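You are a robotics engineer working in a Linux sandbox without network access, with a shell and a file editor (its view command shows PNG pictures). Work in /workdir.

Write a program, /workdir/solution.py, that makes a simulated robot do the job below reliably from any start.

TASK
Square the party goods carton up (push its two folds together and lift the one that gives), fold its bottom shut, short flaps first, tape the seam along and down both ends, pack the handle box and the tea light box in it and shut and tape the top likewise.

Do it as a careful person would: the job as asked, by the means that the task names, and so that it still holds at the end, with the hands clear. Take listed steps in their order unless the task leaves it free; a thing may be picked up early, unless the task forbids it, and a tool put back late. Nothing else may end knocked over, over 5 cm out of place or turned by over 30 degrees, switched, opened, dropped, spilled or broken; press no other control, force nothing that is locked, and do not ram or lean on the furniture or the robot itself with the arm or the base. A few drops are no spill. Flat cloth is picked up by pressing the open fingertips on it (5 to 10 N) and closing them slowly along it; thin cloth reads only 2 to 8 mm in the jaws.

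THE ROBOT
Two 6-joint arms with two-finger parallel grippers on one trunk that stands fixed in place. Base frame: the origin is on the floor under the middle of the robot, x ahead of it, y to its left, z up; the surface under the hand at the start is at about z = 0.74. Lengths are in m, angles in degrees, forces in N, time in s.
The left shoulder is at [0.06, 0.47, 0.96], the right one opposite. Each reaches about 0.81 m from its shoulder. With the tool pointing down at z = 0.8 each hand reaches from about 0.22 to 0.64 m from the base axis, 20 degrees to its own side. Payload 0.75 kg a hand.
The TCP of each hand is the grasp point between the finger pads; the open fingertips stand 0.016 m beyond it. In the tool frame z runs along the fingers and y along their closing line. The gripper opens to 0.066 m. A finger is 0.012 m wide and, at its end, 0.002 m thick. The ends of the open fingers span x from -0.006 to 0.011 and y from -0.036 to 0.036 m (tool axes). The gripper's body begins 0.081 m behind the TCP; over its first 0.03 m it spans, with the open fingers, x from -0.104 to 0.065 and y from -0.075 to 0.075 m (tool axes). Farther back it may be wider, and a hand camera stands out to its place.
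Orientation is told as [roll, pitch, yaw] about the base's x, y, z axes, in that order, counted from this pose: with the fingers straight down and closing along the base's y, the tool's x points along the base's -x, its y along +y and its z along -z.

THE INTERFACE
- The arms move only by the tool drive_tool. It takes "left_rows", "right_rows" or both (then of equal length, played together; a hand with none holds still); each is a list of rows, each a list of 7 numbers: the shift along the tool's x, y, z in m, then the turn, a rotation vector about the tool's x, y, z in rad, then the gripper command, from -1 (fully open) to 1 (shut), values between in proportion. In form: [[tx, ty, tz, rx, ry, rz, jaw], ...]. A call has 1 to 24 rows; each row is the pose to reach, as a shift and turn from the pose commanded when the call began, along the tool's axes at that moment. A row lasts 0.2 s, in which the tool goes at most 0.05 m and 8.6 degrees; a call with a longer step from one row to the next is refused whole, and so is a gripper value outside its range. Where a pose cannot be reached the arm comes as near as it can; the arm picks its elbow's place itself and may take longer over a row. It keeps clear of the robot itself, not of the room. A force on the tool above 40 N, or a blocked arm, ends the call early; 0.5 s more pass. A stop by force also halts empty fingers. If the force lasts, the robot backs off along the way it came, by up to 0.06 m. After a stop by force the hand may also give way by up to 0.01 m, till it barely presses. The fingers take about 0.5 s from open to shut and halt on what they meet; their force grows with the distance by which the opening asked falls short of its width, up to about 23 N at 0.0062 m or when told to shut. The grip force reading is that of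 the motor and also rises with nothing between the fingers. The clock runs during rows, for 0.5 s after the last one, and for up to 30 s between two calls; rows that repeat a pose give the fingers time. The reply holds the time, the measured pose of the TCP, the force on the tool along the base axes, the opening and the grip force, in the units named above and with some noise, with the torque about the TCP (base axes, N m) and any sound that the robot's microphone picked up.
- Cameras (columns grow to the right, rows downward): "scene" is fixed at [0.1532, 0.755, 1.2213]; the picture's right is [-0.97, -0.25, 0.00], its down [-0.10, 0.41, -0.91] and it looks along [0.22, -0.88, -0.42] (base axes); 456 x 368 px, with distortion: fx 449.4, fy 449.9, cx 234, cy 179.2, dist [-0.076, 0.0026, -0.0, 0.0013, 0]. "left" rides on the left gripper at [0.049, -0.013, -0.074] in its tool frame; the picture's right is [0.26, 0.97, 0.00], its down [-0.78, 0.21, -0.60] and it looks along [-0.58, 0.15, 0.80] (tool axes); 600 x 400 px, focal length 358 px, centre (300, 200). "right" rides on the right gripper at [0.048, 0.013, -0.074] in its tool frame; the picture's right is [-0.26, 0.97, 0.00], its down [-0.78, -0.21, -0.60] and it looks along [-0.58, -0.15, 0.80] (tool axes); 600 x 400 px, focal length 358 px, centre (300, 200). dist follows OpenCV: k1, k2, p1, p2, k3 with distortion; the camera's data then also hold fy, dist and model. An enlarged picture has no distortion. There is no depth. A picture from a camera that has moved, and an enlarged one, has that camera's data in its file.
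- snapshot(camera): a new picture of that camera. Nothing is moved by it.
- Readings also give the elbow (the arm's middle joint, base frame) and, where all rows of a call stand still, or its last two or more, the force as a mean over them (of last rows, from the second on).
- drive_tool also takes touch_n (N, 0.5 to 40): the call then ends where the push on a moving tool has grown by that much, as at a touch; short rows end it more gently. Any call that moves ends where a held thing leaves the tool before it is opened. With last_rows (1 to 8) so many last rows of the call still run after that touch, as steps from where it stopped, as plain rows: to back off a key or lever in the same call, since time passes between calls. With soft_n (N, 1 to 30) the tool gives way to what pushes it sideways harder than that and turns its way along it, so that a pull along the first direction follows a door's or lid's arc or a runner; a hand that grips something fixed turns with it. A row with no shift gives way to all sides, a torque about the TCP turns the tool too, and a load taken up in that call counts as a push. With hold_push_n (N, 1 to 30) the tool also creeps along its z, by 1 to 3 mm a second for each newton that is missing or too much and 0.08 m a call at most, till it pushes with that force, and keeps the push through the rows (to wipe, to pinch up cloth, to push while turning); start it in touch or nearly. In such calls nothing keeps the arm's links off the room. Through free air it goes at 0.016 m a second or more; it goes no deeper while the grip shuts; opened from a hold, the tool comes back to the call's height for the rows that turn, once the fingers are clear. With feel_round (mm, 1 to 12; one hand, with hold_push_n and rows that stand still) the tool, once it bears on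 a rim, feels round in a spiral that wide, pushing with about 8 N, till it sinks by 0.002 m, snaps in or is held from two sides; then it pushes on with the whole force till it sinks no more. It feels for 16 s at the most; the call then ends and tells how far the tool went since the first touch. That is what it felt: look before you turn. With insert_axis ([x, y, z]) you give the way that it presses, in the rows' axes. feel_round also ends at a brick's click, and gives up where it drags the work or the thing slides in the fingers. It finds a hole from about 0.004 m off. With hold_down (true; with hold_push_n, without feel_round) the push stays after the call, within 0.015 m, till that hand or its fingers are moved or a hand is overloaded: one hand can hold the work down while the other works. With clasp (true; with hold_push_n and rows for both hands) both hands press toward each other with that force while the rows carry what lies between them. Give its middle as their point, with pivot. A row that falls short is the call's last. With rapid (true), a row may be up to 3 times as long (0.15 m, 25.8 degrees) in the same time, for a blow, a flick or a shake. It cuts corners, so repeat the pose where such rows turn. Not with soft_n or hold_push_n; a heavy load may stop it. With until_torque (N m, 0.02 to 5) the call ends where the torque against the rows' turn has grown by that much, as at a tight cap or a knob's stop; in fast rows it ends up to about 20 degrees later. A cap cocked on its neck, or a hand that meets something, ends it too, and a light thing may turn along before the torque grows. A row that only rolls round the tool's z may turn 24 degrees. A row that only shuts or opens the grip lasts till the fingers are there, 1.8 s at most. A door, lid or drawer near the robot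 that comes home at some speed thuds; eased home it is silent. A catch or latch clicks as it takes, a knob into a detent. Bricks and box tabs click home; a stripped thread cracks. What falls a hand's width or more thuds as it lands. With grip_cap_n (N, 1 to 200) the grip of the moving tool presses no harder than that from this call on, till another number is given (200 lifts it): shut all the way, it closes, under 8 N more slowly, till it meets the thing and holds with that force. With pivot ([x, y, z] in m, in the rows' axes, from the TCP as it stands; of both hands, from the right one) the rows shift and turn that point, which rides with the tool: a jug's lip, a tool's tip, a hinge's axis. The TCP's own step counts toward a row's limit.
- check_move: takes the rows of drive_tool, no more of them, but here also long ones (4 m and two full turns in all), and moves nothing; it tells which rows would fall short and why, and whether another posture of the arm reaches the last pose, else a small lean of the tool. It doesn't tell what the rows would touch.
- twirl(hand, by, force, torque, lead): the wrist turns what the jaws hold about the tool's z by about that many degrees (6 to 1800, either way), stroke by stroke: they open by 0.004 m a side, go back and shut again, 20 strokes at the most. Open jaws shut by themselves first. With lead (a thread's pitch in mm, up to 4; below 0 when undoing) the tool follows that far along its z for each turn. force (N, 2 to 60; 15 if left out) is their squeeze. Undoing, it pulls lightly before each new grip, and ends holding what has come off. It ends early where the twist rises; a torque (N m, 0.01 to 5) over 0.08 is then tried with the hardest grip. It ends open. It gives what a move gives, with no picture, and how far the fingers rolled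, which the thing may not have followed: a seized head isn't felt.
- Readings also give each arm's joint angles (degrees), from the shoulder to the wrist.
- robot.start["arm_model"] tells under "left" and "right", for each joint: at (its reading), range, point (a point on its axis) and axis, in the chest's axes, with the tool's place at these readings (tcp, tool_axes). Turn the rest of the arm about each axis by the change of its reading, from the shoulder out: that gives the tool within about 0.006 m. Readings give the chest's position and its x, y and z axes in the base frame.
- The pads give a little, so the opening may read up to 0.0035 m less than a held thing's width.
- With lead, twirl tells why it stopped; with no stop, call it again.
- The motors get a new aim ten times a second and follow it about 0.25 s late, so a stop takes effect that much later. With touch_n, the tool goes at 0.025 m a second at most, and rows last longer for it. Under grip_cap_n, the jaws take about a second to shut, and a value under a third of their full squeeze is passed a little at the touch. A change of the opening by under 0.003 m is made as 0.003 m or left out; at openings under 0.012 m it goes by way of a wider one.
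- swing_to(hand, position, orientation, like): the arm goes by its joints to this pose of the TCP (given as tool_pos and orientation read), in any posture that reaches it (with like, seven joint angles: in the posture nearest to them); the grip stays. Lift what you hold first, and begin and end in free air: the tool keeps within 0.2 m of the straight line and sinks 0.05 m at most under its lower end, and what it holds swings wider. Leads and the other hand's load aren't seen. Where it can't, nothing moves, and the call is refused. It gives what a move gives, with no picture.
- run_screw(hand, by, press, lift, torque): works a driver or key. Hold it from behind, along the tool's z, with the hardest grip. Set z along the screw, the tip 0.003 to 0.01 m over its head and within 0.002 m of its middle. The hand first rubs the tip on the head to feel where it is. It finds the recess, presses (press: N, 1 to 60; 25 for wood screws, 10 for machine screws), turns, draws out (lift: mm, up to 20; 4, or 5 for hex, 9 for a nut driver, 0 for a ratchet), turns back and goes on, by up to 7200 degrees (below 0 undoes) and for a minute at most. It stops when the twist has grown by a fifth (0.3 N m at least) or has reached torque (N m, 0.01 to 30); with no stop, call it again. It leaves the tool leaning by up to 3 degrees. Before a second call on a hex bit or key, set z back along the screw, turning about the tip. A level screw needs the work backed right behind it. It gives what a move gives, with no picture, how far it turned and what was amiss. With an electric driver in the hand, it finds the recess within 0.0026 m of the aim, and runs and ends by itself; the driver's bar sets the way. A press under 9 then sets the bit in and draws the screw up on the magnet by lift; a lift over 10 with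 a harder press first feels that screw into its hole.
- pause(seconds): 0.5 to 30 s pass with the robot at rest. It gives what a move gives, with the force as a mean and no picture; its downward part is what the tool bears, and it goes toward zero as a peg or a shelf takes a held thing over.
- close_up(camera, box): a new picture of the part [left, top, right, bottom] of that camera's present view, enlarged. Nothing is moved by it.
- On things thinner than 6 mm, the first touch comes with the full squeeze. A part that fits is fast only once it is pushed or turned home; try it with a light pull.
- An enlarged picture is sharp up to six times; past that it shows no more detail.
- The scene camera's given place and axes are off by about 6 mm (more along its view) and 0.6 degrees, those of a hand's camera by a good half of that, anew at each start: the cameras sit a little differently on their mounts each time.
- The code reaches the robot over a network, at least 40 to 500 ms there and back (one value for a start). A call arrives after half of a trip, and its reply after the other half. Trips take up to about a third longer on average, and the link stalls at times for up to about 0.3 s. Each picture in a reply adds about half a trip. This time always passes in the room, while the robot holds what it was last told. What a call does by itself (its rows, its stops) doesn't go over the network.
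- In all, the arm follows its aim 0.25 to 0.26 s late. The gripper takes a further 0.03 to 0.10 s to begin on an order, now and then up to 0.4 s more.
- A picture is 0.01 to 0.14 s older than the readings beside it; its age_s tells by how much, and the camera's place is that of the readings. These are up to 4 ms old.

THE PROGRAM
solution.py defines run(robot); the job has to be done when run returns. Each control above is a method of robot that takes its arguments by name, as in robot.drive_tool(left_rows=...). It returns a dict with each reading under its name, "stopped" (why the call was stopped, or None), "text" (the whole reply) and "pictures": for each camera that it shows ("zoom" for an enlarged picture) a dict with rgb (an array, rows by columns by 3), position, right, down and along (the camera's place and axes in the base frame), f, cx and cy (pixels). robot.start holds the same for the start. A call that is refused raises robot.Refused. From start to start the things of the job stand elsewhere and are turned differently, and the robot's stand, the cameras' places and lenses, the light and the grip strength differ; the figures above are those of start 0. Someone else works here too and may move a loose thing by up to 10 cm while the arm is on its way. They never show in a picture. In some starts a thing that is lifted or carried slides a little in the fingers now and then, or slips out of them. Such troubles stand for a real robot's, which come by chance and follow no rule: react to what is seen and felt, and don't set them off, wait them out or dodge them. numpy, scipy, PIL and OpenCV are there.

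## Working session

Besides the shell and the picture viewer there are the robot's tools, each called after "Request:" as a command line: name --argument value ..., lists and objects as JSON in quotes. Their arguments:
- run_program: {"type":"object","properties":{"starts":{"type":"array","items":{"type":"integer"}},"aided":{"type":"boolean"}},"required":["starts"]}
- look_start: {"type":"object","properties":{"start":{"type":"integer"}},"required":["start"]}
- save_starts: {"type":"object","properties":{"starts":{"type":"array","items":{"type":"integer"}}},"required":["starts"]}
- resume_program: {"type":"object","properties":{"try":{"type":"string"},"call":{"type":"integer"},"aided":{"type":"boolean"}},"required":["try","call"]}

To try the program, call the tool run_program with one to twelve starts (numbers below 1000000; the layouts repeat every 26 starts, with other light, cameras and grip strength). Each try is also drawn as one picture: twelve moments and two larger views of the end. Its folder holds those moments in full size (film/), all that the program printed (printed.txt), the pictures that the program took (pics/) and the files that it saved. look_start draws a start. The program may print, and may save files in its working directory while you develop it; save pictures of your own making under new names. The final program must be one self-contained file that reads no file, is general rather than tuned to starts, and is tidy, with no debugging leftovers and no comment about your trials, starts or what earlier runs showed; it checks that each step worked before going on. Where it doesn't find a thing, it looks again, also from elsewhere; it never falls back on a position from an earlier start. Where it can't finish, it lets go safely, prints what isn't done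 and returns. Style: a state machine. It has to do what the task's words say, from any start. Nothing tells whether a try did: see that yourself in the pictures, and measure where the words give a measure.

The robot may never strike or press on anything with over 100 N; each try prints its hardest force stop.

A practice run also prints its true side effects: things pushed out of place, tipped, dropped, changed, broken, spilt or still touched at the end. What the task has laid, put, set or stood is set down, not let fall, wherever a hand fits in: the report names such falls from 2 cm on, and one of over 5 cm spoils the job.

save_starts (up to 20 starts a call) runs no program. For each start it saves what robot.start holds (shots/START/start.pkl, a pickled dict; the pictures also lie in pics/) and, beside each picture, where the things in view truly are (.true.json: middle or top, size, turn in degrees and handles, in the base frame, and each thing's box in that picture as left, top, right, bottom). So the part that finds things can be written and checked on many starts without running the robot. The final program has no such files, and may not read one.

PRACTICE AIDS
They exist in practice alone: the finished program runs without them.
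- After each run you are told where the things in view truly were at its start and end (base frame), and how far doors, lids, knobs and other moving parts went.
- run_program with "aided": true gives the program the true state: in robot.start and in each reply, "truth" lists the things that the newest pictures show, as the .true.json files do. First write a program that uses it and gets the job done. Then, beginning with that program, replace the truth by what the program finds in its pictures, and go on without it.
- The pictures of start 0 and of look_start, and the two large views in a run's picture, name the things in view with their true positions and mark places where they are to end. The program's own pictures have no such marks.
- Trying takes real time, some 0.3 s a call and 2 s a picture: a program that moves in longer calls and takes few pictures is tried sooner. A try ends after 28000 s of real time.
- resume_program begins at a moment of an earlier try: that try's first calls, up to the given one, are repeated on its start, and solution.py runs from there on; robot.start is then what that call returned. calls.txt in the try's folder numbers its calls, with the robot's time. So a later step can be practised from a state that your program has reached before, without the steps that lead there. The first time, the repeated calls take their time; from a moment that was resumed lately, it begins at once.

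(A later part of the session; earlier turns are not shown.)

```bash
cd /workdir; cat src/e_gun.py src/d_boxes.py
```

```text
# ---------------------------------------------------------------------------- handling the tape gun

GUN_NOSE = 0.235
ROLLER_IN_HAND = vec(0.10, 0.036, 0.21)
NEAR_LEAN = 57


def holds_gun(arms):
    return 0.018 < arms.width("right") < 0.03


def check_gun(arms):
    if not holds_gun(arms):
        raise Dropped("the tape gun is not in the hand")


class GunWork:
    """The moves that the right hand makes with the tape gun."""

    def __init__(self, arms, eyes):
        self.arms, self.eyes = arms, eyes
        self.lying = None

    @staticmethod
    def on_arc(gun, angle, rise=0.0, jaw=SHUT):
        """The hand at the handle while the gun is tipped up by angle about its nose."""
        along = GUN_NOSE * (1 - cosd(angle)) - GUN_GRIP[2] * sind(angle)
        z = GUN_NOSE * sind(angle) + GUN_GRIP[2] * cosd(angle)
        return Pose(gun.point(GUN_GRIP[0] + along, GUN_GRIP[1], TABLE + z + rise),
                    leaning(gun.yaw + 180, angle / 3, 180), jaw)

    def grip_handle(self, gun):
        """Grips the lying gun's handle lightly; returns where the gun lies and the correction of the hand's aim."""
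        arms = self.arms
        arms.swing(right=self.on_arc(gun, 0, 0.16, OPEN))
        for _ in range(3):
            arms.move(right=self.on_arc(gun, 0, 0.09, OPEN))
            trim = arms.settle(right=self.on_arc(gun, 0, 0.09, OPEN))["right"]
            before, gun = gun, self.eyes.gun_below(gun)
            if before.distance(gun) < 0.015:
                break
        arms.move(right=[shifted(self.on_arc(gun, 0, rise, OPEN), trim) for rise in (0.05, -0.005)], step=0.015)
        arms.grip("right", SHUT, hold=6, grip_cap_n=13)
        self.lying = gun
        check_gun(arms)
        return gun, trim

    def take(self, gun):
        """Lifts the handle, so that the gun swings down in the light grip, then grips it hard."""
        arms = self.arms
        gun, trim = self.grip_handle(gun)
        arms.move(right=[shifted(self.on_arc(gun, angle, 0.006), trim) for angle in range(5, 61, 5)],
                  step=0.015, hold=0)
        arms.grip("right", SHUT, grip_cap_n=200)
        arms.move(right=shifted(self.on_arc(gun, 60, 0.07), vec(-0.03, 0, 0)), step=0.02, turn=4)
        check_gun(arms)
        return gun

    def put_back(self, gun, roller):
        """Sets the gun's nose on the table and lowers the handle; roller tells how the gun hangs in the hand."""
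        arms = self.arms
        steep = float(np.clip(0.75 * (90 - math.degrees(math.atan2(roller[0], roller[2]))), 30, 62))
        slide = np.clip(math.hypot(roller[0], roller[2]) - (GUN_ROLLER - GUN_GRIP)[0], -0.03, 0.03)
        gun = Place(*gun.point(-slide)[:2], gun.yaw)
        arms.move(right=shifted(self.on_arc(gun, steep, 0.07), vec(-0.03, 0, 0)), step=0.025, turn=5)
        check_gun(arms)
        arms.move(right=self.on_arc(gun, steep, 0.0), step=0.015, hold=0)
        arms.move(right=[self.on_arc(gun, angle, 0.002) for angle in np.linspace(steep, 0, 10)[1:-1]]
                  + [self.on_arc(gun, 0, -0.002)], step=0.015, hold=2, grip_cap_n=13)
        self.let_go(gun)

    def let_go(self, gun):
        self.arms.grip("right", OPEN, grip_cap_n=200)
        self.arms.move(right=self.on_arc(gun, 0, 0.14, OPEN), step=0.025)

    def lay_down(self):
        """Lays the gun, if it is in the hand, where it was just taken."""
        if holds_gun(self.arms):
            self.put_back(self.lying, ROLLER_IN_HAND)

    def slide(self, gun, goal):
        """Slides the lying gun to goal by its handle."""
        gun, trim = self.grip_handle(gun)
        self.arms.grip("right", SHUT, grip_cap_n=200)
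        self.arms.move(right=[shifted(self.on_arc(gun.toward(goal, share), 0, 0.002), trim)
                              for share in np.linspace(0, 1, 6)], step=0.012, turn=4)
        self.let_go(goal)

    def carry_out(self):
        self.arms.move(right=CARRY, step=0.025, turn=5)
        self.arms.swing(right=SKEWED, step=0.025, turn=6)
        self.arms.grip("right", SHUT)

    def carry_back(self):
        self.arms.move(right=SKEWED, step=0.025, turn=5)
        self.arms.swing(right=CARRY, step=0.025, turn=6)


CARRY = Pose(vec(0.31, -0.50, 1.14), leaning(180, 10, 180), SHUT)
SKEWED = Pose(vec(0.33, -0.36, 1.21), leaning(167, 20, -90) @ rot_y(-26), SHUT)


class Taping:
    """One run of the held gun up the far wall, along the seam and down the near wall.

    A stage is the roller's aim along the seam, its height over the top, and the lean of the gun toward the near end.
    The tape is heard to rip off its roll as it sticks, some three times on the way over a wall.
    """

    def __init__(self, arms, eyes, carton, end):
        self.arms, self.eyes, self.carton, self.end = arms, eyes, carton, end
        self.roller, self.trim, self.drift = ROLLER_IN_HAND, np.zeros(3), np.zeros(2)
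        self.along = self.depth = self.edge = 0.0
        self.part, self.rips = "far", Counter()

    def pose(self, along, z, lean):
        """The hand's pose that has the gun hanging in the seam's plane at a stage."""
        skew = math.degrees(math.atan2(self.roller[0], self.roller[2]))
        offset = math.degrees(math.asin(unit(self.roller)[1]))
        for more in range(16):
            axes = leaning(self.carton.yaw, lean + offset + more, -90) @ rot_y(-skew)
            pose = Pose(self.carton.point(*(vec(along, 0, TOP[self.end] + z) + self.trim)) - axes @ self.roller, axes, SHUT)
            if stretch("right", pose) < 0.596:
                break
        return pose

    def read(self):
        """Where the arm's readings put the roller, in the carton's frame."""
        hand = self.arms.pose("right")
        return self.carton.local(hand.p + hand.R @ self.roller - TOP[self.end] * UP)

    def where(self):
        return self.read()[:2] + self.drift

    def go(self, along, z, lean):
        """Goes to a stage and returns the torque that pries the gun up."""
        self.arms.move(right=self.pose(along, z, lean), step=0.01)
        self.rips[self.part] += "rip" in self.arms.listen()
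        check_gun(self.arms)
        return self.arms.torque("right") @ heading(self.carton.yaw + 90)

    def line_up(self, carton):
        """Brings the roller over the far end of the seam and measures where it is in the hand."""
        arms, hover = self.arms, vec(-0.165, 0, 0.025)
        self.carton, self.trim, self.drift = carton, np.zeros(3), np.zeros(2)
        arms.move(right=self.pose(-0.15, 0.06, 25), step=0.025, turn=5)
        for swing in (0, 12, -12, 0, 24, -24):
            arms.move(right=self.pose(hover[0], hover[2], 15), step=0.015, hold=2)
            check_gun(arms)
            hand, lag, before = arms.pose("right"), hover + self.trim - self.read(), self.roller
            try:
                self.carton, seen = self.eyes.roller(self.carton, self.end, self.roller)
            except Unseen:
                self.roller, self.trim = rot_y(swing) @ ROLLER_IN_HAND, 0.01 * UP
                continue
            self.roller, self.trim = (seen - hand.p) @ hand.R, lag * (0.5, 1, 0.5)
            if np.linalg.norm(self.roller - before) < 0.012:
                return
        raise Trouble("the roller is not found over the seam")

    def watch(self):
        """Learns from the left hand's picture how far the roller has drifted from the readings."""
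        try:
            error = self.eyes.roller_on_top(self.carton, self.end, self.where()[0]) - self.where()
        except Unseen:
            return
        self.drift = np.clip(self.drift + np.clip(error, -0.012, 0.012), -0.045, (0.01, 0.045))

    def press(self, along, z, lean, inward, watched=False):
        """Goes to a stage and corrects the aim till the roller is on the seam and the torque shows a firm press.

        The wrist has play, so the roller only presses once the hand aims well into the carton.
        """
        for _ in range(5):
            torque = self.go(along + self.depth * inward[0], z + self.depth * inward[1], lean)
            if watched:
                self.watch()
            off = self.where()[1]
            self.trim[1] -= np.clip(0.8 * off, -0.012, 0.012)
            self.depth = min(self.depth + np.clip(0.012 * (0.9 - torque), -0.008, 0.008), 0.035)
            if torque > 0.45 and abs(off) < 0.007:
                return

    def wall(self, part, roll):
        """Rolls over a wall, and again to either side till the tape was heard to stick there."""
        self.part, start, best = part, self.drift[1], (-1, None)
        for shift in (0, 0.013, -0.013, 0.026, -0.026):
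            before, self.drift[1] = self.rips[part], start + shift
            roll()
            best = max(best, (self.rips[part] - before, self.drift[1]), key=lambda pair: pair[0])
            if self.rips[part] >= 3 or (self.rips[part] == 2 and shift < 0):
                break
        self.drift[1] = best[1]

    def up_far_wall(self):
        """Down the wall the gun has to hang plumb, or its plate is in the way; pressing there, the arm gives sideways."""
        wall = -HALF_LENGTH - ROLLER_RADIUS
        self.go(wall - 0.03, self.read()[2].clip(-0.02, 0.02), 11)
        self.go(wall - 0.02, -0.054, 3)
        free, self.depth = self.trim[1] - self.where()[1], 0.0
        self.trim[1], touches = free - 0.013, []
        for z, lean in ((-0.054, -5), (-0.038, -3), (-0.022, 0), (-0.009, 3), (0.002, 6)):
            self.press(wall + 0.034, z, lean, (1, 0))
            touches.append(self.read()[0])
        self.trim[1], self.along = free, float(np.median(touches))

    def over_far_edge(self):
        """Rounds the edge and tapes the first of the seam, as far as the left hand leaves room."""
        edge, self.depth, self.part = self.along + 0.014, 0.004, "top"
        self.go(edge, 0.014, 12)
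        self.trim[1] -= self.where()[1]
        self.go(edge + 0.014, 0.004, 16)
        for self.along in edge + vec(0.03, 0.047, 0.064):
            self.press(*self.on_top(), (0, -1))
        self.drift[0] = -0.018

    def on_top(self):
        lean = float(np.interp(self.along, (-0.08, -0.04, 0.1), (17, 19, NEAR_LEAN)))
        return self.along, ROLLER_RADIUS - 0.02 - 0.0008 * (lean - 19), lean

    def roll_to(self, goal, watched=False):
        """Rolls along the top till the roller has come so far."""
        for _ in range(10):
            self.along += 0.018
            self.press(*self.on_top(), (0, -1), watched)
            if self.where()[0] > goal:
                return
        raise Trouble("the roller does not get along the seam")

    def off_near_edge(self):
        """Rolls on till the gun drops off the near edge."""
        self.edge = 0.03
        for _ in range(10):
            self.along += 0.008
            along, z, lean = self.on_top()
            if self.go(along, z - self.depth, lean) < -0.1:
                return
        raise Trouble("the roller does not come to the carton's near edge")

    def meets_near_wall(self):
        """Moves in gently, so that the carton stays; tells whether the roller met the wall or passed over its edge."""
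        self.go(self.along, self.edge, NEAR_LEAN)
        self.trim[1] -= self.where()[1] - 0.008
        for along in self.along - np.arange(0.012, 0.075, 0.007):
            torque = self.go(along, self.edge, NEAR_LEAN)
            if self.read()[0] - along > 0.015 or torque > 0:
                return torque < 0
        return False

    def down_near_wall(self):
        """Feels for the wall's edge from above, since the gun may hang low in the wrist's play, and rolls down."""
        while not self.meets_near_wall():
            self.edge -= 0.012
            if self.edge < -0.045:
                raise Trouble("the roller does not meet the near wall")
        wall = self.read()[0]
        for z in np.maximum(self.edge - 0.012 * np.arange(7), -0.075):
            self.go(max(self.read()[0], wall - 0.014) - 0.026, z, NEAR_LEAN)
        self.go(self.along, z, NEAR_LEAN)

    def cut(self):
        """Draws the gun away till the tape breaks on its blade."""
        self.go(0.19, 0.07, 46)
        self.arms.move(right=self.pose(0.05, 0.1, 36), step=0.025, turn=5)

    def withdraw(self):
        """Takes the gun off the carton from wherever it is."""
        hand, (along, _, z) = self.arms.pose("right", SHUT), self.read()
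        aside = shifted(hand, (z < 0.01) * math.copysign(0.03, along) * heading(self.carton.yaw))
        path = [pose for pose in (aside, shifted(aside, max(0, 0.06 - z) * UP)) if posture("right", pose) is not None]
        self.arms.move(right=path + [self.pose(np.clip(along, -0.15, 0.05), 0.1, 30)], step=0.015, turn=5)


# ---------------------------------------------------------------------------- handling the boxes

Grasp = namedtuple("Grasp", "flip pitch roll skew offset")
PACKING_PITCH, PACKING_LEAN, DOUBT = 18, 22, 0.012
ANY_GRASP = sorted((Grasp(*choice) for choice in itertools.product(
    (0, 180), range(-40, 51, 10), range(-20, 21, 10), range(-20, 21, 10), (0, 0.02, -0.02, 0.04, -0.04))),
    key=lambda grasp: abs(grasp.pitch - 10) + 3 * abs(grasp.roll) + 4 * abs(grasp.skew) + 700 * abs(grasp.offset))
PACKING_GRASPS = [Grasp(flip, PACKING_PITCH, 0, 0, 0) for flip in (0, 180)]


def grasp_pose(name, place, grasp, rise=0.0, jaw=OPEN):
    frame = rot_z(place.yaw + grasp.flip + grasp.skew) @ rot_x(grasp.roll)
    point = place.point(grasp.offset, 0, TABLE + BOX_SIZES[name][2] - 0.01)
    return Pose(point + rise * frame @ UP, frame @ rot_y(-grasp.pitch) @ TOOL_DOWN, jaw)


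def clear_of_robot(pose):
    """Whether the gripper's body stays off the plate that the robot stands on."""
    body = pose.p + np.array(list(itertools.product((-0.104, 0.065), (-0.075, 0.075), (-0.081, -0.111)))) @ pose.R.T
    return not np.any((body[:, 0] < 0.18) & (body[:, 2] < 0.84))


def can_grasp(name, place, grasp, doubt=0.0):
    """Whether the left hand can take the box, even if it lies by doubt off its place and is turned a little."""
    if BOX_SIZES[name][1] / cosd(grasp.skew) + 0.012 * abs(sind(grasp.skew)) > 0.058:
        return False
    offsets = [(0, 0, 0)] + [doubt * vec(*heading(angle)[:2], turn) for angle in range(0, 360, 90)
                             for turn in (-300, 300) if doubt]
    paths = ([grasp_pose(name, Place(*(vec(*place) + offset)), grasp, rise) for rise in (0.1, 0)] for offset in offsets)
    return all(within_reach("left", *path) and clear_of_robot(path[-1]) for path in paths)


def packing_grasp(name, place, doubt=0.0):
    return next((grasp for grasp in PACKING_GRASPS if can_grasp(name, place, grasp, doubt)), None)


def gap_between(outline, other):
    """The clear distance between two rectangles, below zero where they overlap."""
    gaps = []
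    for one, two in ((outline, other), (other, outline)):
        for corner, neighbour in zip(one, np.roll(one, 1, axis=0)):
            gaps.append(((two - corner) @ unit(corner - neighbour)).min())
    return max(gaps)


class BoxWork:
    """The moves that the left hand makes with the boxes."""

    def __init__(self, arms, eyes):
        self.arms, self.eyes = arms, eyes
        self.name = self.taken_from = self.height = None

    def pick(self, name, place, grasp):
        """Takes a box, looking again on the way down, and notes the height that the hand reads at the grip."""
        arms = self.arms
        arms.swing(left=grasp_pose(name, place, grasp, 0.12))
        for rise in (0.12, 0.04):
            for _ in range(3):
                arms.move(left=grasp_pose(name, place, grasp, rise))
                trim = arms.settle(left=grasp_pose(name, place, grasp, rise))["left"]
                before, place = place, self.eyes.box_below(name, place)
                if posture("left", grasp_pose(name, place, grasp)) is None:
                    raise Trouble(f"the {name} has moved out of reach")
                if before.distance(place) < 0.015:
                    break
        for rise in (0.03, 0):
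            arms.move(left=shifted(grasp_pose(name, place, grasp, rise), trim), step=0.012)
            if rise:
                trim = arms.settle(left=grasp_pose(name, place, grasp, rise))["left"]
        if arms.pose("left").p[2] > grasp_pose(name, place, grasp).p[2] + 0.012:
            raise Trouble(f"a finger has landed on the {name}")
        arms.grip("left", SHUT, hold=5, grip_cap_n=14)
        self.name, self.taken_from, self.height = name, (place, grasp), arms.pose("left").p[2]
        arms.move(left=shifted(grasp_pose(name, place, grasp, 0.1, SHUT), trim), step=0.02)
        self.check_grip()

    def holds(self):
        return self.name is not None and 0.03 < self.arms.width("left") < BOX_SIZES[self.name][1] + 0.006

    def check_grip(self):
        if not self.holds():
            raise Dropped(f"the {self.name} is not in the hand")

    def release(self, jaw=OPEN):
        self.arms.grip("left", jaw)
        self.name = None

    def put(self, place, grasp):
        """Sets the held box down on the table."""
        arms, name = self.arms, self.name
        arms.swing(left=grasp_pose(name, place, grasp, 0.1, SHUT), step=0.025, turn=6)
        arms.move(left=grasp_pose(name, place, grasp, 0.025, SHUT), step=0.02)
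        self.check_grip()
        arms.move(left=shifted(arms.command["left"], (self.height - 0.005 - arms.pose("left").p[2]) * UP), step=0.008)
        self.release()
        arms.move(left=grasp_pose(name, place, grasp, 0.12), step=0.025)

    def set_down(self):
        """Puts a box that is still in the hand back where it was taken."""
        if self.holds():
            place, grasp = self.taken_from
            hand = self.arms.pose("left", SHUT)
            if hand.p[1] < place.y - 0.05:
                hand = shifted(hand, max(0, RIM_UPRIGHT + FLAP + 0.06 - hand.p[2]) * UP)
                self.arms.move(left=[hand, shifted(hand, vec(0, place.y - hand.p[1], 0))], step=0.02)
            self.put(place, grasp)
        self.name = None

    def pack(self, carton, lean):
        """Lowers the held box into the carton and sets it down with the hand at lean, which takes it to one side.

        The gripper's body is nearly as wide as the carton, so its ends pass the flaps' edges one after the other.
        """
        arms, width = self.arms, BOX_SIZES[self.name][1]
        brim, floor = RIM_UPRIGHT + FLAP, self.height + 2 * BOARD + width / 2 * abs(sind(lean))
        ajar = jaw_for(min(width + 0.012, 0.066))

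        def at(z, lean=PACKING_LEAN, across=0.0, jaw=SHUT):
            for more in range(10):
                axes = rot_z(carton.yaw + 180) @ rot_x(lean) @ rot_y(-PACKING_PITCH - more) @ TOOL_DOWN
                pose = Pose(vec(*(carton.point(0.018, across) + 0.09 * axes[:, 2])[:2], z), axes, jaw)
                if stretch("left", pose) < 0.59:
                    break
            return pose

        def lower(*path):
            arms.move(left=[shifted(pose, trim) for pose in path], step=0.012)
            lag = arms.pose("left").p[2] - path[-1].p[2]
            print("pack lag", round(lag, 4))
            if lag > 0.025:
                raise Trouble("the hand does not get into the carton")
            trim[2] -= np.clip(lag, -0.008, 0.008)

        over = at(brim + 0.06, across=0.018)
        arms.swing(left=shifted(over, 0.29 * heading(carton.yaw)), step=0.025, turn=6)
        arms.move(left=over, step=0.025)
        trim = arms.settle(left=over)["left"]
        self.check_grip()
        lower(at(brim, across=0.018), at(brim - 0.025, across=-0.018))
        lower(at(brim - 0.068, across=-0.018))
        lower(at(brim - 0.072, across=0.018), at(brim - 0.118, across=0.018))
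        lower(at(brim - 0.12), at(brim - 0.12, lean), at(floor + 0.025, lean))
        arms.move(left=shifted(arms.command["left"], (floor - 0.008 - arms.pose("left").p[2]) * UP), step=0.008)
        print("pack", self.name, arms.pose("left").p[2] - floor, carton.local(arms.pose("left").p))
        if arms.pose("left").p[2] > floor + 0.016:
            raise Trouble(f"the {self.name} does not come down on the carton's floor")
        self.release(ajar)
        arms.move(left=[shifted(at(brim - 0.11, side, jaw=ajar), trim) for side in (lean, PACKING_LEAN)]
                  + [at(brim + 0.06, jaw=OPEN)], step=0.02)

    def look_into(self, carton):
        sight, camera = unit(vec(-0.47, 0.12, 0.88)), vec(0.049, -0.013, -0.074)
        axes = leaning(carton.yaw, 32, 180)
        self.arms.swing(left=Pose(carton.point(z=TABLE) - axes @ (0.4 * sight + camera), axes, OPEN))
```

```bash
cd /workdir; cat src/f_job.py; cat src/z_dev.py
```

```text
# ---------------------------------------------------------------------------- the job

WORK = {"bottom": Place(0.395, -0.045, 90), "top": Place(0.365, -0.045, 90)}
TAPING = {"bottom": Place(0.365, -0.125, 167), "top": Place(0.39, -0.11, 167)}
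TURNED_OVER = Place(0.365, -0.125, 177)
GUN_AREA, BLANK_AREA, BOX_AREA = vec(0.47, -0.61, TABLE), vec(0.40, -0.22, TABLE), vec(0.45, 0.14, TABLE)
LOOKS = ((0, 0.56, vec(0, 0, 0)), (25, 0.6, vec(-0.02, 0.05, 0)), (-25, 0.52, vec(0.04, -0.05, 0)))
OPENINGS = (0.020, 0.0165, 0.0235)
STEPS = ("square the carton up", "fold the bottom shut", "tape the bottom", "pack the handle box",
         "pack the tea light box", "fold the top shut", "tape the top", "put the tape gun back")
MOST_VISITS, MOST_TROUBLES, MOST_PASSES = 9, 12, 3


class Job:
    """The state machine. Each state returns the name of the next one, or None at the end."""

    def __init__(self, robot):
        self.arms = Arms(robot)
        self.eyes = Eyes(self.arms)
        self.work = CartonWork(self.arms)
        self.box_work = BoxWork(self.arms, self.eyes)
        self.gun_work = GunWork(self.arms, self.eyes)
        self.taping = None
        self.end = "bottom"
        self.carton = self.gun = self.gun_home = self.blank_goal = None
        self.boxes, self.parked = {}, set()
        self.done, self.visits, self.bends = set(), Counter(), Counter()
        self.state = self.failed = "survey"

    def run(self):
        while self.state:
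            self.step()
        missing = [step for step in STEPS if step not in self.done]
        print("Not done: " + "; ".join(missing) if missing else "The carton is packed, shut and taped.")

    def step(self):
        state = self.state
        self.visits[self.end, state] += 1
        if self.visited(state) > (MOST_TROUBLES if state == "recover" else MOST_VISITS):
            self.state = "give_up"
            return
        try:
            self.state = getattr(self, state)()
        except Trouble as trouble:
            print(f"{state}: {trouble}")
            self.failed = self.failed if state == "recover" else state
            self.state = None if state == "give_up" else "recover"

    def visited(self, state):
        return self.visits[self.end, state]

    def to_pack(self):
        return [name for name in BOX_SIZES if "pack the " + name not in self.done]

    # ------------------------------------------------------------------------ looking

    def see(self, target, find, hands=HANDS, azimuth=100):
        """Turns the hands' cameras on target and calls find; where that fails, looks from elsewhere."""
        for turn, distance, shift in LOOKS:
            self.arms.swing(**{hand: viewpoint(hand, target + shift, azimuth + turn, distance) for hand in hands})
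            try:
                return find()
            except Unseen as unseen:
                last = unseen
        raise last

    def see_gun(self):
        self.gun = self.see(self.gun.point(-0.03, z=TABLE) if self.gun else GUN_AREA, self.eyes.gun, ("right",), -125)
        return self.gun

    def see_box(self, name):
        self.boxes.update(self.see(self.boxes[name].point(z=TABLE),
                                   lambda: self.eyes.boxes([name], ("left", "scene")), ("left",)))
        return self.boxes[name]

    def see_lying(self):
        target = self.carton.point(-0.05, z=TABLE + 0.04) if self.carton else BLANK_AREA
        self.carton, opening = self.see(target, lambda: self.eyes.lying(flat=not self.visited("square_up")))
        return opening

    def see_standing(self, *stages, hands=HANDS):
        seen = self.see(self.carton.point(z=RIM[self.end] - 0.06),
                        lambda: self.eyes.standing(self.carton, self.end, stages, hands + ("scene",)), hands)
        self.carton = seen.place
        return seen

    # ------------------------------------------------------------------------ making ready

    def survey(self):
        self.gun_home = self.see_gun()
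        self.blank_goal = Place(0.39, max(-0.09, self.gun.y + 0.503), 90)
        return "make_room"

    def make_room(self):
        """Moves each box that lies in the way, or where it cannot be taken for packing, to the left."""
        self.boxes = self.see(BOX_AREA, lambda: self.eyes.boxes(BOX_SIZES))
        for name in sorted(self.boxes, key=lambda name: self.boxes[name].x):
            room = self.outline(name)[:, 1].min() - self.blank_goal.y
            least, doubt = (0.235, 0) if name in self.parked else (0.26, DOUBT)
            if room < least or not packing_grasp(name, self.boxes[name], doubt):
                self.park(name)
                return "make_room"
        return "place_blank"

    def outline(self, name):
        return self.boxes[name].corners(*BOX_SIZES[name][:2])

    def park(self, name):
        place, others = self.boxes[name], [self.outline(other) for other in self.to_pack() if other != name]
        slots = [Place(x, self.blank_goal.y + y, 0) for y in (0.305, 0.345, 0.385)
                 for x in (0.365, 0.55, 0.34, 0.58, 0.61, 0.46)]
        slots = [slot._replace(yaw=turn) for slot in slots for turn in (0, 180) if packing_grasp(name, slot, DOUBT)
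                 and all(gap_between(slot.corners(*BOX_SIZES[name][:2]), other) > 0.03 for other in others)]
        for doubt, grasp in itertools.product((DOUBT, 0), ANY_GRASP):
            level = grasp._replace(roll=0, skew=0)
            if can_grasp(name, place, grasp, doubt):
                for slot in (slot for slot in slots if can_grasp(name, slot, level)):
                    print("park", name, place, grasp, slot)
                    self.box_work.pick(name, place, grasp)
                    self.box_work.put(slot, level)
                    self.boxes[name] = slot
                    self.parked.add(name)
                    return
        raise Trouble(f"the {name} cannot be moved out of the way")

    def place_blank(self):
        """Slides the flat carton to where both hands reach its folds."""
        goal = self.blank_goal
        if self.see_lying() > 45:
            return "stand_up"
        if self.carton.distance(goal) < 0.02 and abs(self.carton.yaw - goal.yaw) < 7:
            return "square_up"
        if self.work.drag(self.carton, goal, {"left": 0.07, "right": -0.2}):
            self.carton = goal
            return "place_blank"
        nearer = Place(min(self.carton.x, goal.x), goal.y, self.carton.yaw)
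        if self.work.drag(self.carton, nearer, {"right": BLANK_MIDDLE}):
            self.carton = nearer
            return "place_blank"
        raise Trouble("the flat carton is out of reach")

    # ------------------------------------------------------------------------ shaping the carton

    def square_up(self):
        self.work.raise_fold(self.carton, OPENINGS[(self.visited("square_up") - 1) % len(OPENINGS)])
        return "stand_up"

    def stand_up(self):
        """Rolls the opened carton off its side, so that it stands with its bottom up."""
        opening = self.see_lying()
        if opening < 45:
            return "place_blank"
        self.done.add("square the carton up")
        middle = Place(*self.carton.point(-HALF_WIDTH * cosd(opening))[:2], self.carton.yaw)
        self.work.roll(middle, WORK["bottom"], STAND_UP)
        self.carton = WORK["bottom"]
        return "check_standing"

    def check_standing(self):
        stands = self.see(self.carton.point(z=TABLE + 0.1), lambda: self.eyes.stands(self.carton))
        return "break_short_flaps" if stands else "stand_up"

    def break_creases(self, flaps, angles, goal, state):
        """Bends the flaps in unless both are seen to lean in; tells whether they were."""
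        angles = {hand: angle * (angle > 15 and self.bends[self.end, state] > 0) for hand, angle in zip(HANDS, angles)}
        if all(angles.values()):
            return True
        self.work.break_creases(flaps, angles, self.carton, goal, RIM[self.end])
        self.carton = goal
        self.bends[self.end, state] += 1
        return False

    def break_short_flaps(self):
        """Gets the carton square, to where both hands work on it, and its short flaps past their first resistance."""
        seen = self.see_standing(UPRIGHT, *[BROKEN] * (self.visited("break_short_flaps") > 1))
        broken = self.break_creases(SHORT_FLAPS, seen.short_flaps, WORK[self.end], "short")
        return "crease_short_flaps" if broken else "break_short_flaps"

    def crease_short_flaps(self):
        self.work.crease_short_flaps(self.carton, RIM[self.end])
        self.bends[self.end, "down"] += 1
        return "check_short_flaps"

    def check_short_flaps(self):
        """The short flaps have to be seen to stay down, or to have been felt twice against their walls."""
        self.carton, down = self.see(self.carton.point(z=RIM[self.end] - 0.06),
                                     lambda: self.eyes.short_flaps(self.carton, self.end))
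        return "turn_for_taping" if self.bends[self.end, "down"] >= (1 if down else 2) else "crease_short_flaps"

    def steer_to(self, goal, seen, within):
        """Takes the carton to goal, by a long flap while these stand up; tells whether it was there already."""
        if seen.place.distance(goal) < within and abs(seen.place.yaw - goal.yaw) < 400 * within:
            return True
        if self.bends[self.end, "long"]:
            self.work.roll(seen.place, goal, CARRY_LEVEL[self.end])
        else:
            self.work.steer(seen.place, goal, RIM[self.end])
        self.carton = goal
        return False

    def turn_for_taping(self):
        """Turns the seam's line toward the robot and takes the long flaps past their first resistance."""
        seen = self.see_standing(CREASED, *[AJAR, SPRUNG] * (self.bends[self.end, "long"] > 0))
        if not self.steer_to(TAPING[self.end], seen, 0.025):
            return "turn_for_taping"
        broken = self.break_creases(LONG_FLAPS, seen.long_flaps[::-1], TAPING[self.end], "long")
        return "fold_long_flaps" if broken else "turn_for_taping"

    def fold_long_flaps(self):
        self.work.shut_long_flaps(self.carton, RIM[self.end])
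        if min(self.see_standing(CLOSED, SPRUNG, hands=("right",)).long_flaps) < 70:
            raise Trouble("a long flap has escaped the hand")
        self.done.add(f"fold the {self.end} shut")
        return "take_gun"

    # ------------------------------------------------------------------------ taping

    def take_gun(self):
        """The gun's home is where it was found, or where someone else has since moved it."""
        self.gun = self.gun_work.take(self.see_gun())
        if self.taping is None or ("put the tape gun back" in self.done and self.gun.distance(self.gun_home) > 0.05):
            self.gun_home = self.gun
        self.done.discard("put the tape gun back")
        if self.taping is None or self.taping.end != self.end:
            self.taping = Taping(self.arms, self.eyes, self.carton, self.end)
        self.gun_work.carry_out()
        return "tape_far_end"

    def tape_far_end(self):
        """Tapes up the far wall and on to the seam, till the tape holds the flaps for the left hand."""
        taping = self.taping
        taping.line_up(self.carton)
        self.carton = taping.carton
        taping.wall("far", taping.up_far_wall)
        taping.over_far_edge()
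        if not taping.rips["top"]:
            raise Trouble("the tape has not stuck on the seam")
        return "tape_seam"

    def tape_seam(self):
        self.work.lift_left()
        self.work.watch_from_left(self.carton, TOP[self.end])
        self.taping.watch()
        self.taping.roll_to(0.025, watched=True)
        self.work.steady(self.carton, TOP[self.end])
        self.taping.roll_to(0.085)
        return "tape_near_end"

    def tape_near_end(self):
        self.taping.off_near_edge()
        self.taping.wall("near", self.taping.down_near_wall)
        self.taping.cut()
        return "check_tape"

    def check_tape(self):
        """The seam has to look taped, and the tape must have been heard to stick on both walls."""
        self.work.lift_left()
        self.work.watch_from_left(self.carton, TOP[self.end])
        self.carton, bare = self.eyes.bare_seam(self.carton, self.end)
        print("rips", dict(self.taping.rips))
        if bare < 0.008 and min(self.taping.rips["far"], self.taping.rips["near"]) >= 2:
            self.done.add(f"tape the {self.end}")
        elif self.visited("check_tape") < MOST_PASSES:
            return "hold_seam"
        return "return_gun"

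    def hold_seam(self):
        """Puts the left hand back astride the seam for another run of the gun."""
        self.arms.move(right=SKEWED, step=0.025, turn=5)
        self.see_standing(CLOSED, hands=("left",))
        self.work.hold_seam(self.carton, TOP[self.end])
        return "tape_far_end"

    def return_gun(self):
        self.gun_work.carry_back()
        self.gun_work.put_back(self.gun_home, self.taping.roller)
        self.gun = self.gun_home
        return "check_gun_home"

    def check_gun_home(self):
        gun = self.see_gun()
        if gun.distance(self.gun_home) < 0.04 and abs(gun.yaw - self.gun_home.yaw) < 22:
            self.done.add("put the tape gun back")
        elif self.visited("check_gun_home") < MOST_PASSES:
            self.gun_work.slide(gun, self.gun_home)
            return "check_gun_home"
        return "turn_over" if self.end == "bottom" else "finish"

    # ------------------------------------------------------------------------ packing

    def turn_over(self):
        self.work.roll(self.see_standing(CLOSED, SPRUNG).place, TURNED_OVER, TURN_OVER)
        self.carton, self.end = TURNED_OVER, "top"
        return "turn_back"

    def turn_back(self):
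        return "pack" if self.steer_to(WORK["top"], self.see_standing(UPRIGHT), 0.015) else "turn_back"

    def pack(self):
        name = self.to_pack()[0]
        carton, place = self.see_standing(UPRIGHT).place, self.see_box(name)
        grasp = packing_grasp(name, place, DOUBT) or packing_grasp(name, place)
        if not grasp:
            self.park(name)
            return "pack"
        self.box_work.pick(name, place, grasp)
        self.box_work.pack(carton, PACKING_LEAN if len(self.to_pack()) == 2 else -PACKING_LEAN)
        return "check_packed"

    def check_packed(self):
        name = self.to_pack()[0]
        self.box_work.look_into(self.carton)
        if self.eyes.packed(name, self.carton):
            self.done.add("pack the " + name)
        return "pack" if self.to_pack() else "break_short_flaps"

    def finish(self):
        if min(self.see_standing(CLOSED, SPRUNG).long_flaps) < 70:
            self.done -= {"fold the top shut", "tape the top"}
        return None

    # ------------------------------------------------------------------------ when something goes wrong

    def recover(self):
        """Frees the hands and names the state that takes the failed one up again."""
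        self.box_work.set_down()
        if self.failed not in GUN_STATES:
            self.arms.retreat()
            return RESUMING.get(self.failed, self.failed)
        taped = self.taping is not None and self.taping.end == self.end and self.taping.rips["top"] > 0
        if self.failed == "take_gun" or not holds_gun(self.arms):
            self.gun_work.lay_down()
            self.arms.retreat(("right",))
            return "check_gun_home" if self.failed == "return_gun" else "take_gun"
        if self.failed == "return_gun":
            return "return_gun"
        self.taping.withdraw()
        if self.failed == "tape_far_end" or not taped:
            return "tape_far_end"
        self.work.lift_left()
        return "hold_seam"

    def give_up(self):
        self.box_work.set_down()
        if holds_gun(self.arms) and self.taping:
            self.taping.withdraw()
            self.return_gun()
        self.arms.retreat()
        return None


GUN_STATES = ("take_gun", "tape_far_end", "tape_seam", "tape_near_end", "check_tape", "hold_seam", "return_gun")
RESUMING = {"square_up": "place_blank", "stand_up": "check_standing", "crease_short_flaps": "check_short_flaps",
            "fold_long_flaps": "turn_for_taping", "pack": "check_packed"}


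def run(robot):
    Job(robot).run()


# ---------------------------------------------------------------------------- DEV ONLY
import pickle, os, traceback
np.set_printoptions(precision=4, suppress=True, linewidth=170)
SEEN = dict(truth={}, fresh=[], pictures={}, fits=[])
mm = lambda v: "(" + " ".join("%.0f" % (x * 1e3) for x in v) + ")"
show = lambda p: "(%.0f %.0f %.1f)" % (p[0] * 1e3, p[1] * 1e3, p[2])


def off(p, t, period=360):
    return "" if t is None else "err(%.0f %.0f %.1f)" % ((p[0] - t[0]) * 1e3, (p[1] - t[1]) * 1e3, wrap(p[2] - t[2], period))


def true_middle():
    t = SEEN["truth"]
    if "carton" not in SEEN["fresh"] or "carton back wall" not in SEEN["fresh"]:
        return Place(*t["carton inside top"]["centre"][:2], t["carton inside top"]["yaw"]) if "carton inside top" in SEEN["fresh"] else None
    c = (vec(*t["carton"]["centre"]) + vec(*t["carton back wall"]["centre"])) / 2
    return Place(c[0], c[1], t["carton"]["yaw"])


def true_roller(hand):
    g = SEEN["truth"]["blue tape gun"]
    h = vec(*g["handles"][0]); d = unit(vec(*g["centre"]) - h)
    y = -unit(hand.R[:, 1] - d * (hand.R[:, 1] @ d)); a = math.degrees(math.atan2(0.017, 0.0935))
    return h + 0.235 * (d * cosd(a) - y * sind(a)) - 0.0335 * (y * cosd(a) + d * sind(a))


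def describe(kind, result, args, arms):
    t = {k: v for k, v in SEEN["truth"].items() if k in SEEN["fresh"]}
    flaps = " ".join("".join(w[0] for w in k.split()[1:]) + "=%.0f" % v["now"] for k, v in sorted(t.items()) if "now" in v and "carton" in k and abs(v["now"]) > 1.5 and ("wall" not in k or "left" in k))
    thing = lambda n, add=0: (*t[n]["centre"][:2], t[n]["yaw"] + add) if n in t else None
    if kind.startswith("gun"):
        g = t.get("blue tape gun")
        return show(result) + off(result, g and (*Place(*g["handles"][0][:2], g["yaw"]).point(0.13, 0.0265)[:2], g["yaw"]))
    if kind == "boxes": return " ".join(n[0] + show(p) + off(p, thing(n), 180) for n, p in result.items())
    if kind == "box_below": return args[0][0] + show(result) + off(result, thing(args[0]), 180)
    if kind == "lying": return show(result[0]) + off(result[0], thing("carton", 180)) + " open %.0f " % result[1] + flaps
    if kind == "standing": return show(result.place) + off(result.place, true_middle(), 180) + " skew %.0f short %s long %s | " % (result.skew, result.short_flaps.round(), result.long_flaps.round()) + flaps
    if kind == "short_flaps": return show(result[0]) + off(result[0], true_middle(), 180) + " %s | " % result[1] + flaps
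    if kind == "roller":
        c, r = result; tc = true_middle(); hand = arms.pose("right")
        text = show(c) + off(c, tc, 180) + " at " + mm(c.local(r)) + " hand " + mm((r - hand.p) @ hand.R)
        if tc and "blue tape gun" in t: text += " err " + mm(c.local(r) - tc._replace(yaw=c.yaw + wrap(tc.yaw - c.yaw, 180)).local(true_roller(hand)))
        return text
    if kind == "roller_on_top":
        tc = true_middle()
        return mm(result) + (" true " + mm(tc._replace(yaw=args[0].yaw + wrap(tc.yaw - args[0].yaw, 180)).local(true_roller(arms.pose("right")))[:2]) if tc and "blue tape gun" in t else "")
    return str(result)


def logged(kind):
    plain_method = getattr(Eyes, kind)
    def method(self, *args, **options):
        SEEN.update(fresh=[], pictures={}, fits=[]); mounts = copy.deepcopy(self.mounts); text = "UNSEEN"
        try:
            result = plain_method(self, *args, **options)
            try: text = describe(kind, result, args, self.arms)
            except Exception as e: text = repr(e)
            return result
        finally:
            print("   [%d] %s %s sup %s" % (self.arms.count, kind, text, " ".join(SEEN["fits"])))
            pickle.dump(dict(kind=kind, call=self.arms.count, pictures=SEEN["pictures"], truth=SEEN["truth"], fresh=SEEN["fresh"], mounts=mounts,
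                             hands={h: tuple(self.arms.pose(h, self.arms.width(h))) for h in HANDS}, args=[plain(a) for a in args], options=options),
                        open("look_%03d_%s.pkl" % (self.arms.count, kind), "wb"))
    setattr(Eyes, kind, method)
for kind in [k for k in vars(Eyes) if not k.startswith("_") and k not in ("look", "hand_view", "locate", "shut", "fit_lying", "fit_standing")]: logged(kind)
_fit = fit
def fit(model, views, start, slack, **options):
    found = _fit(model, views, start, slack, **options)
    if slack[0] > 1e-5: SEEN["fits"].append("%.2f" % found.support)
    return found


_call = Arms.call
Arms.count = 0
def _counted(self, tool, **arguments):
    self.count += 1
    reply = _call(self, tool, **arguments)
    if tool == "snapshot":
        SEEN["pictures"][arguments["camera"]] = reply["pictures"][arguments["camera"]]
        for thing in reply.get("truth") or []:
            name = thing["name"].replace("party goods ", "")
            SEEN["truth"][name] = thing; SEEN["fresh"].append(name)
    return reply
Arms.call = _counted
def spy(arms, camera=None):
    if not (camera or DEV.get("spy")): return ""
    t = {x["name"].replace("party goods ", ""): x for x in arms.call("snapshot", camera=camera or DEV["spy"]).get("truth") or []}
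    if "carton" not in t or "carton back wall" not in t: return str([(k, v["now"]) for k, v in t.items() if "wall" in k])
    c = (vec(*t["carton"]["centre"]) + vec(*t["carton back wall"]["centre"])) / 2
    return "C %s %s %s lw %s" % (np.round(c * 1e3).astype(int), t["carton"]["yaw"], t["carton"].get("tilt"), [t.get("carton " + k, {}).get("now") for k in ("left wall", "left bottom flap", "right bottom flap", "left top flap")])
_drive = Arms.drive
def _traced(self, rows, options):
    try:
        _drive(self, rows, options)
    finally:
        where = [f for f in traceback.extract_stack() if f.filename.endswith("solution.py") and f.name not in ("run", "drive", "move", "_traced", "both", "swing", "settle", "grip", "go", "_go", "press")][-1]
        f = lambda v, k=1: "(" + " ".join("%.0f" % (x * k) for x in v) + ")"
        heard = " ".join(line[6:] for line in self.readings["text"].splitlines() if line.startswith("heard"))
        with open("trace.txt", "a") as out:
            print("[%d] %s:%d" % (self.count, where.name, where.lineno), *["%s %s d%s F%s w%.0f" % (h[0], f(self.tip(h), 1e3), f(self.tip(h) - rows[h][-1].p - rows[h][-1].R @ TIP, 1e3), f(self.readings[h + "_wrist_force"]), self.width(h) * 1e3) for h in rows], self.readings["stopped"] or "", heard, spy(self), file=out)
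Arms.drive = _traced
_plain_go = Taping.go
def _go(self, along, z, lean):
    torque = _plain_go(self, along, z, lean); arms = self.arms; hand = arms.pose("right"); carton = self.carton
    heard = " ".join(line[6:] for line in arms.readings["text"].splitlines() if line.startswith("heard")); true = ""
    if DEV.get("roller"):
        SEEN["fresh"] = []; arms.call("snapshot", camera="right"); arms.call("snapshot", camera=DEV["roller"])
        if true_middle(): SEEN["middle"] = true_middle()._replace(yaw=carton.yaw + wrap(true_middle().yaw - carton.yaw, 180))
        carton = SEEN.get("middle", carton)
        g = SEEN["truth"]["blue tape gun"]; d = carton.local(vec(*g["handles"][0])) - carton.local(true_roller(hand))
        true = "true" + "*" * ("middle" in SEEN) + mm(carton.local(true_roller(hand) - TOP[self.end] * UP)) + " lean %.0f" % math.degrees(math.atan2(d[0], d[2])) + " C" + show(carton) + " F" + mm(arms.force("right") @ rot_z(carton.yaw) / 1e3)
    print("[%d]" % arms.count, mm((along, z, lean / 1e3)), "side %.0f" % (self.trim[1] * 1e3), "read", mm(self.read()), "est", mm(self.where()), true, "T%.2f" % torque, "w%.1f" % (arms.width("right") * 1e3), heard, file=open("tape.txt", "a"))
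    return torque
Taping.go = _go


def plain(v):
    if isinstance(v, (Place, Pose, Grasp)): return ("@", type(v).__name__, tuple(v))
    if isinstance(v, Taping): return ("#", data(v))
    if type(v) is dict: return {k: plain(x) for k, x in v.items()}
    if type(v) is tuple: return tuple(plain(x) for x in v)
    return v


def unplain(v, job=None):
    if isinstance(v, tuple) and v and isinstance(v[0], str) and v[0] == "@": return globals()[v[1]](*v[2])
    if isinstance(v, tuple) and v and isinstance(v[0], str) and v[0] == "#":
        t = Taping(job.arms, job.eyes, None, None); vars(t).update(unplain(v[1])); return t
    if type(v) is dict: return {k: unplain(x, job) for k, x in v.items()}
    if type(v) is tuple: return tuple(unplain(x, job) for x in v)
    return v


def data(o):
    return {k: plain(v) for k, v in vars(o).items() if k not in ("robot", "readings", "arms", "eyes", "work", "box_work", "gun_work")}


_init = Trouble.__init__
def _where(self, *args):
    _init(self, *args)
    if not isinstance(self, Unseen): print("   !!", args, [(f.name, f.lineno) for f in traceback.extract_stack() if f.filename.endswith("solution.py") and not f.name.startswith("_") and f.name not in ("run", "step", "move", "both")])
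Trouble.__init__ = _where
_print = print
def print(*args, **options):
    """Everything goes to log.txt; the reply gets only states and troubles."""
    if "file" in options: return _print(*args, **options)
    with open("log.txt", "a") as out: _print(*args, file=out)
    if DEV.get("loud") or not str(args[0]).startswith((" ", "==", "span", "flap", "gave", "park", "pack lag")): _print(*args)


def run(robot):
    job = Job(robot)
    parts = dict(job=job, arms=job.arms, eyes=job.eyes, gun=job.gun_work, box=job.box_work)
    if DEV.get("resume"):
        import glob
        saved = pickle.load(open(glob.glob("/workdir/runs/%s*/at_%03d_*.pkl" % DEV["resume"])[0], "rb"))
        for k, o in parts.items(): vars(o).update(unplain(saved.get(k, {}), job))
        vars(job).pop("creasings", None); job.state = DEV.get("state", saved["state"]); vars(job).pop("to_pack", None); job.done |= set(DEV.get("done", ()))
        job.arms.call("pause", seconds=0.5)
    if DEV.get("exp"):
        return experiment(job)
    count = troubles = 0
    while job.state and count < DEV.get("states", 150):
        count += 1
        print("== [%d] %s %s t=%.0f" % (job.arms.count, job.end, job.state, job.arms.readings["time_s"]))
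        pickle.dump(dict(state=job.state, **{k: data(o) for k, o in parts.items()}), open("at_%03d_%s.pkl" % (job.arms.count, job.state), "wb"))
        if job.state == DEV.get("until") and count > 1: break
        if job.state == "recover":
            for h in HANDS: print("  ", h, job.arms.pose(h).p, job.arms.readings[h + "_joint angles"], job.arms.readings[h + "_wrist_force"], job.arms.width(h))
            troubles += 1
            if troubles > DEV.get("troubles", 2): break
        job.step()
    print("END", job.end, job.state, [step for step in STEPS if step not in job.done])
```

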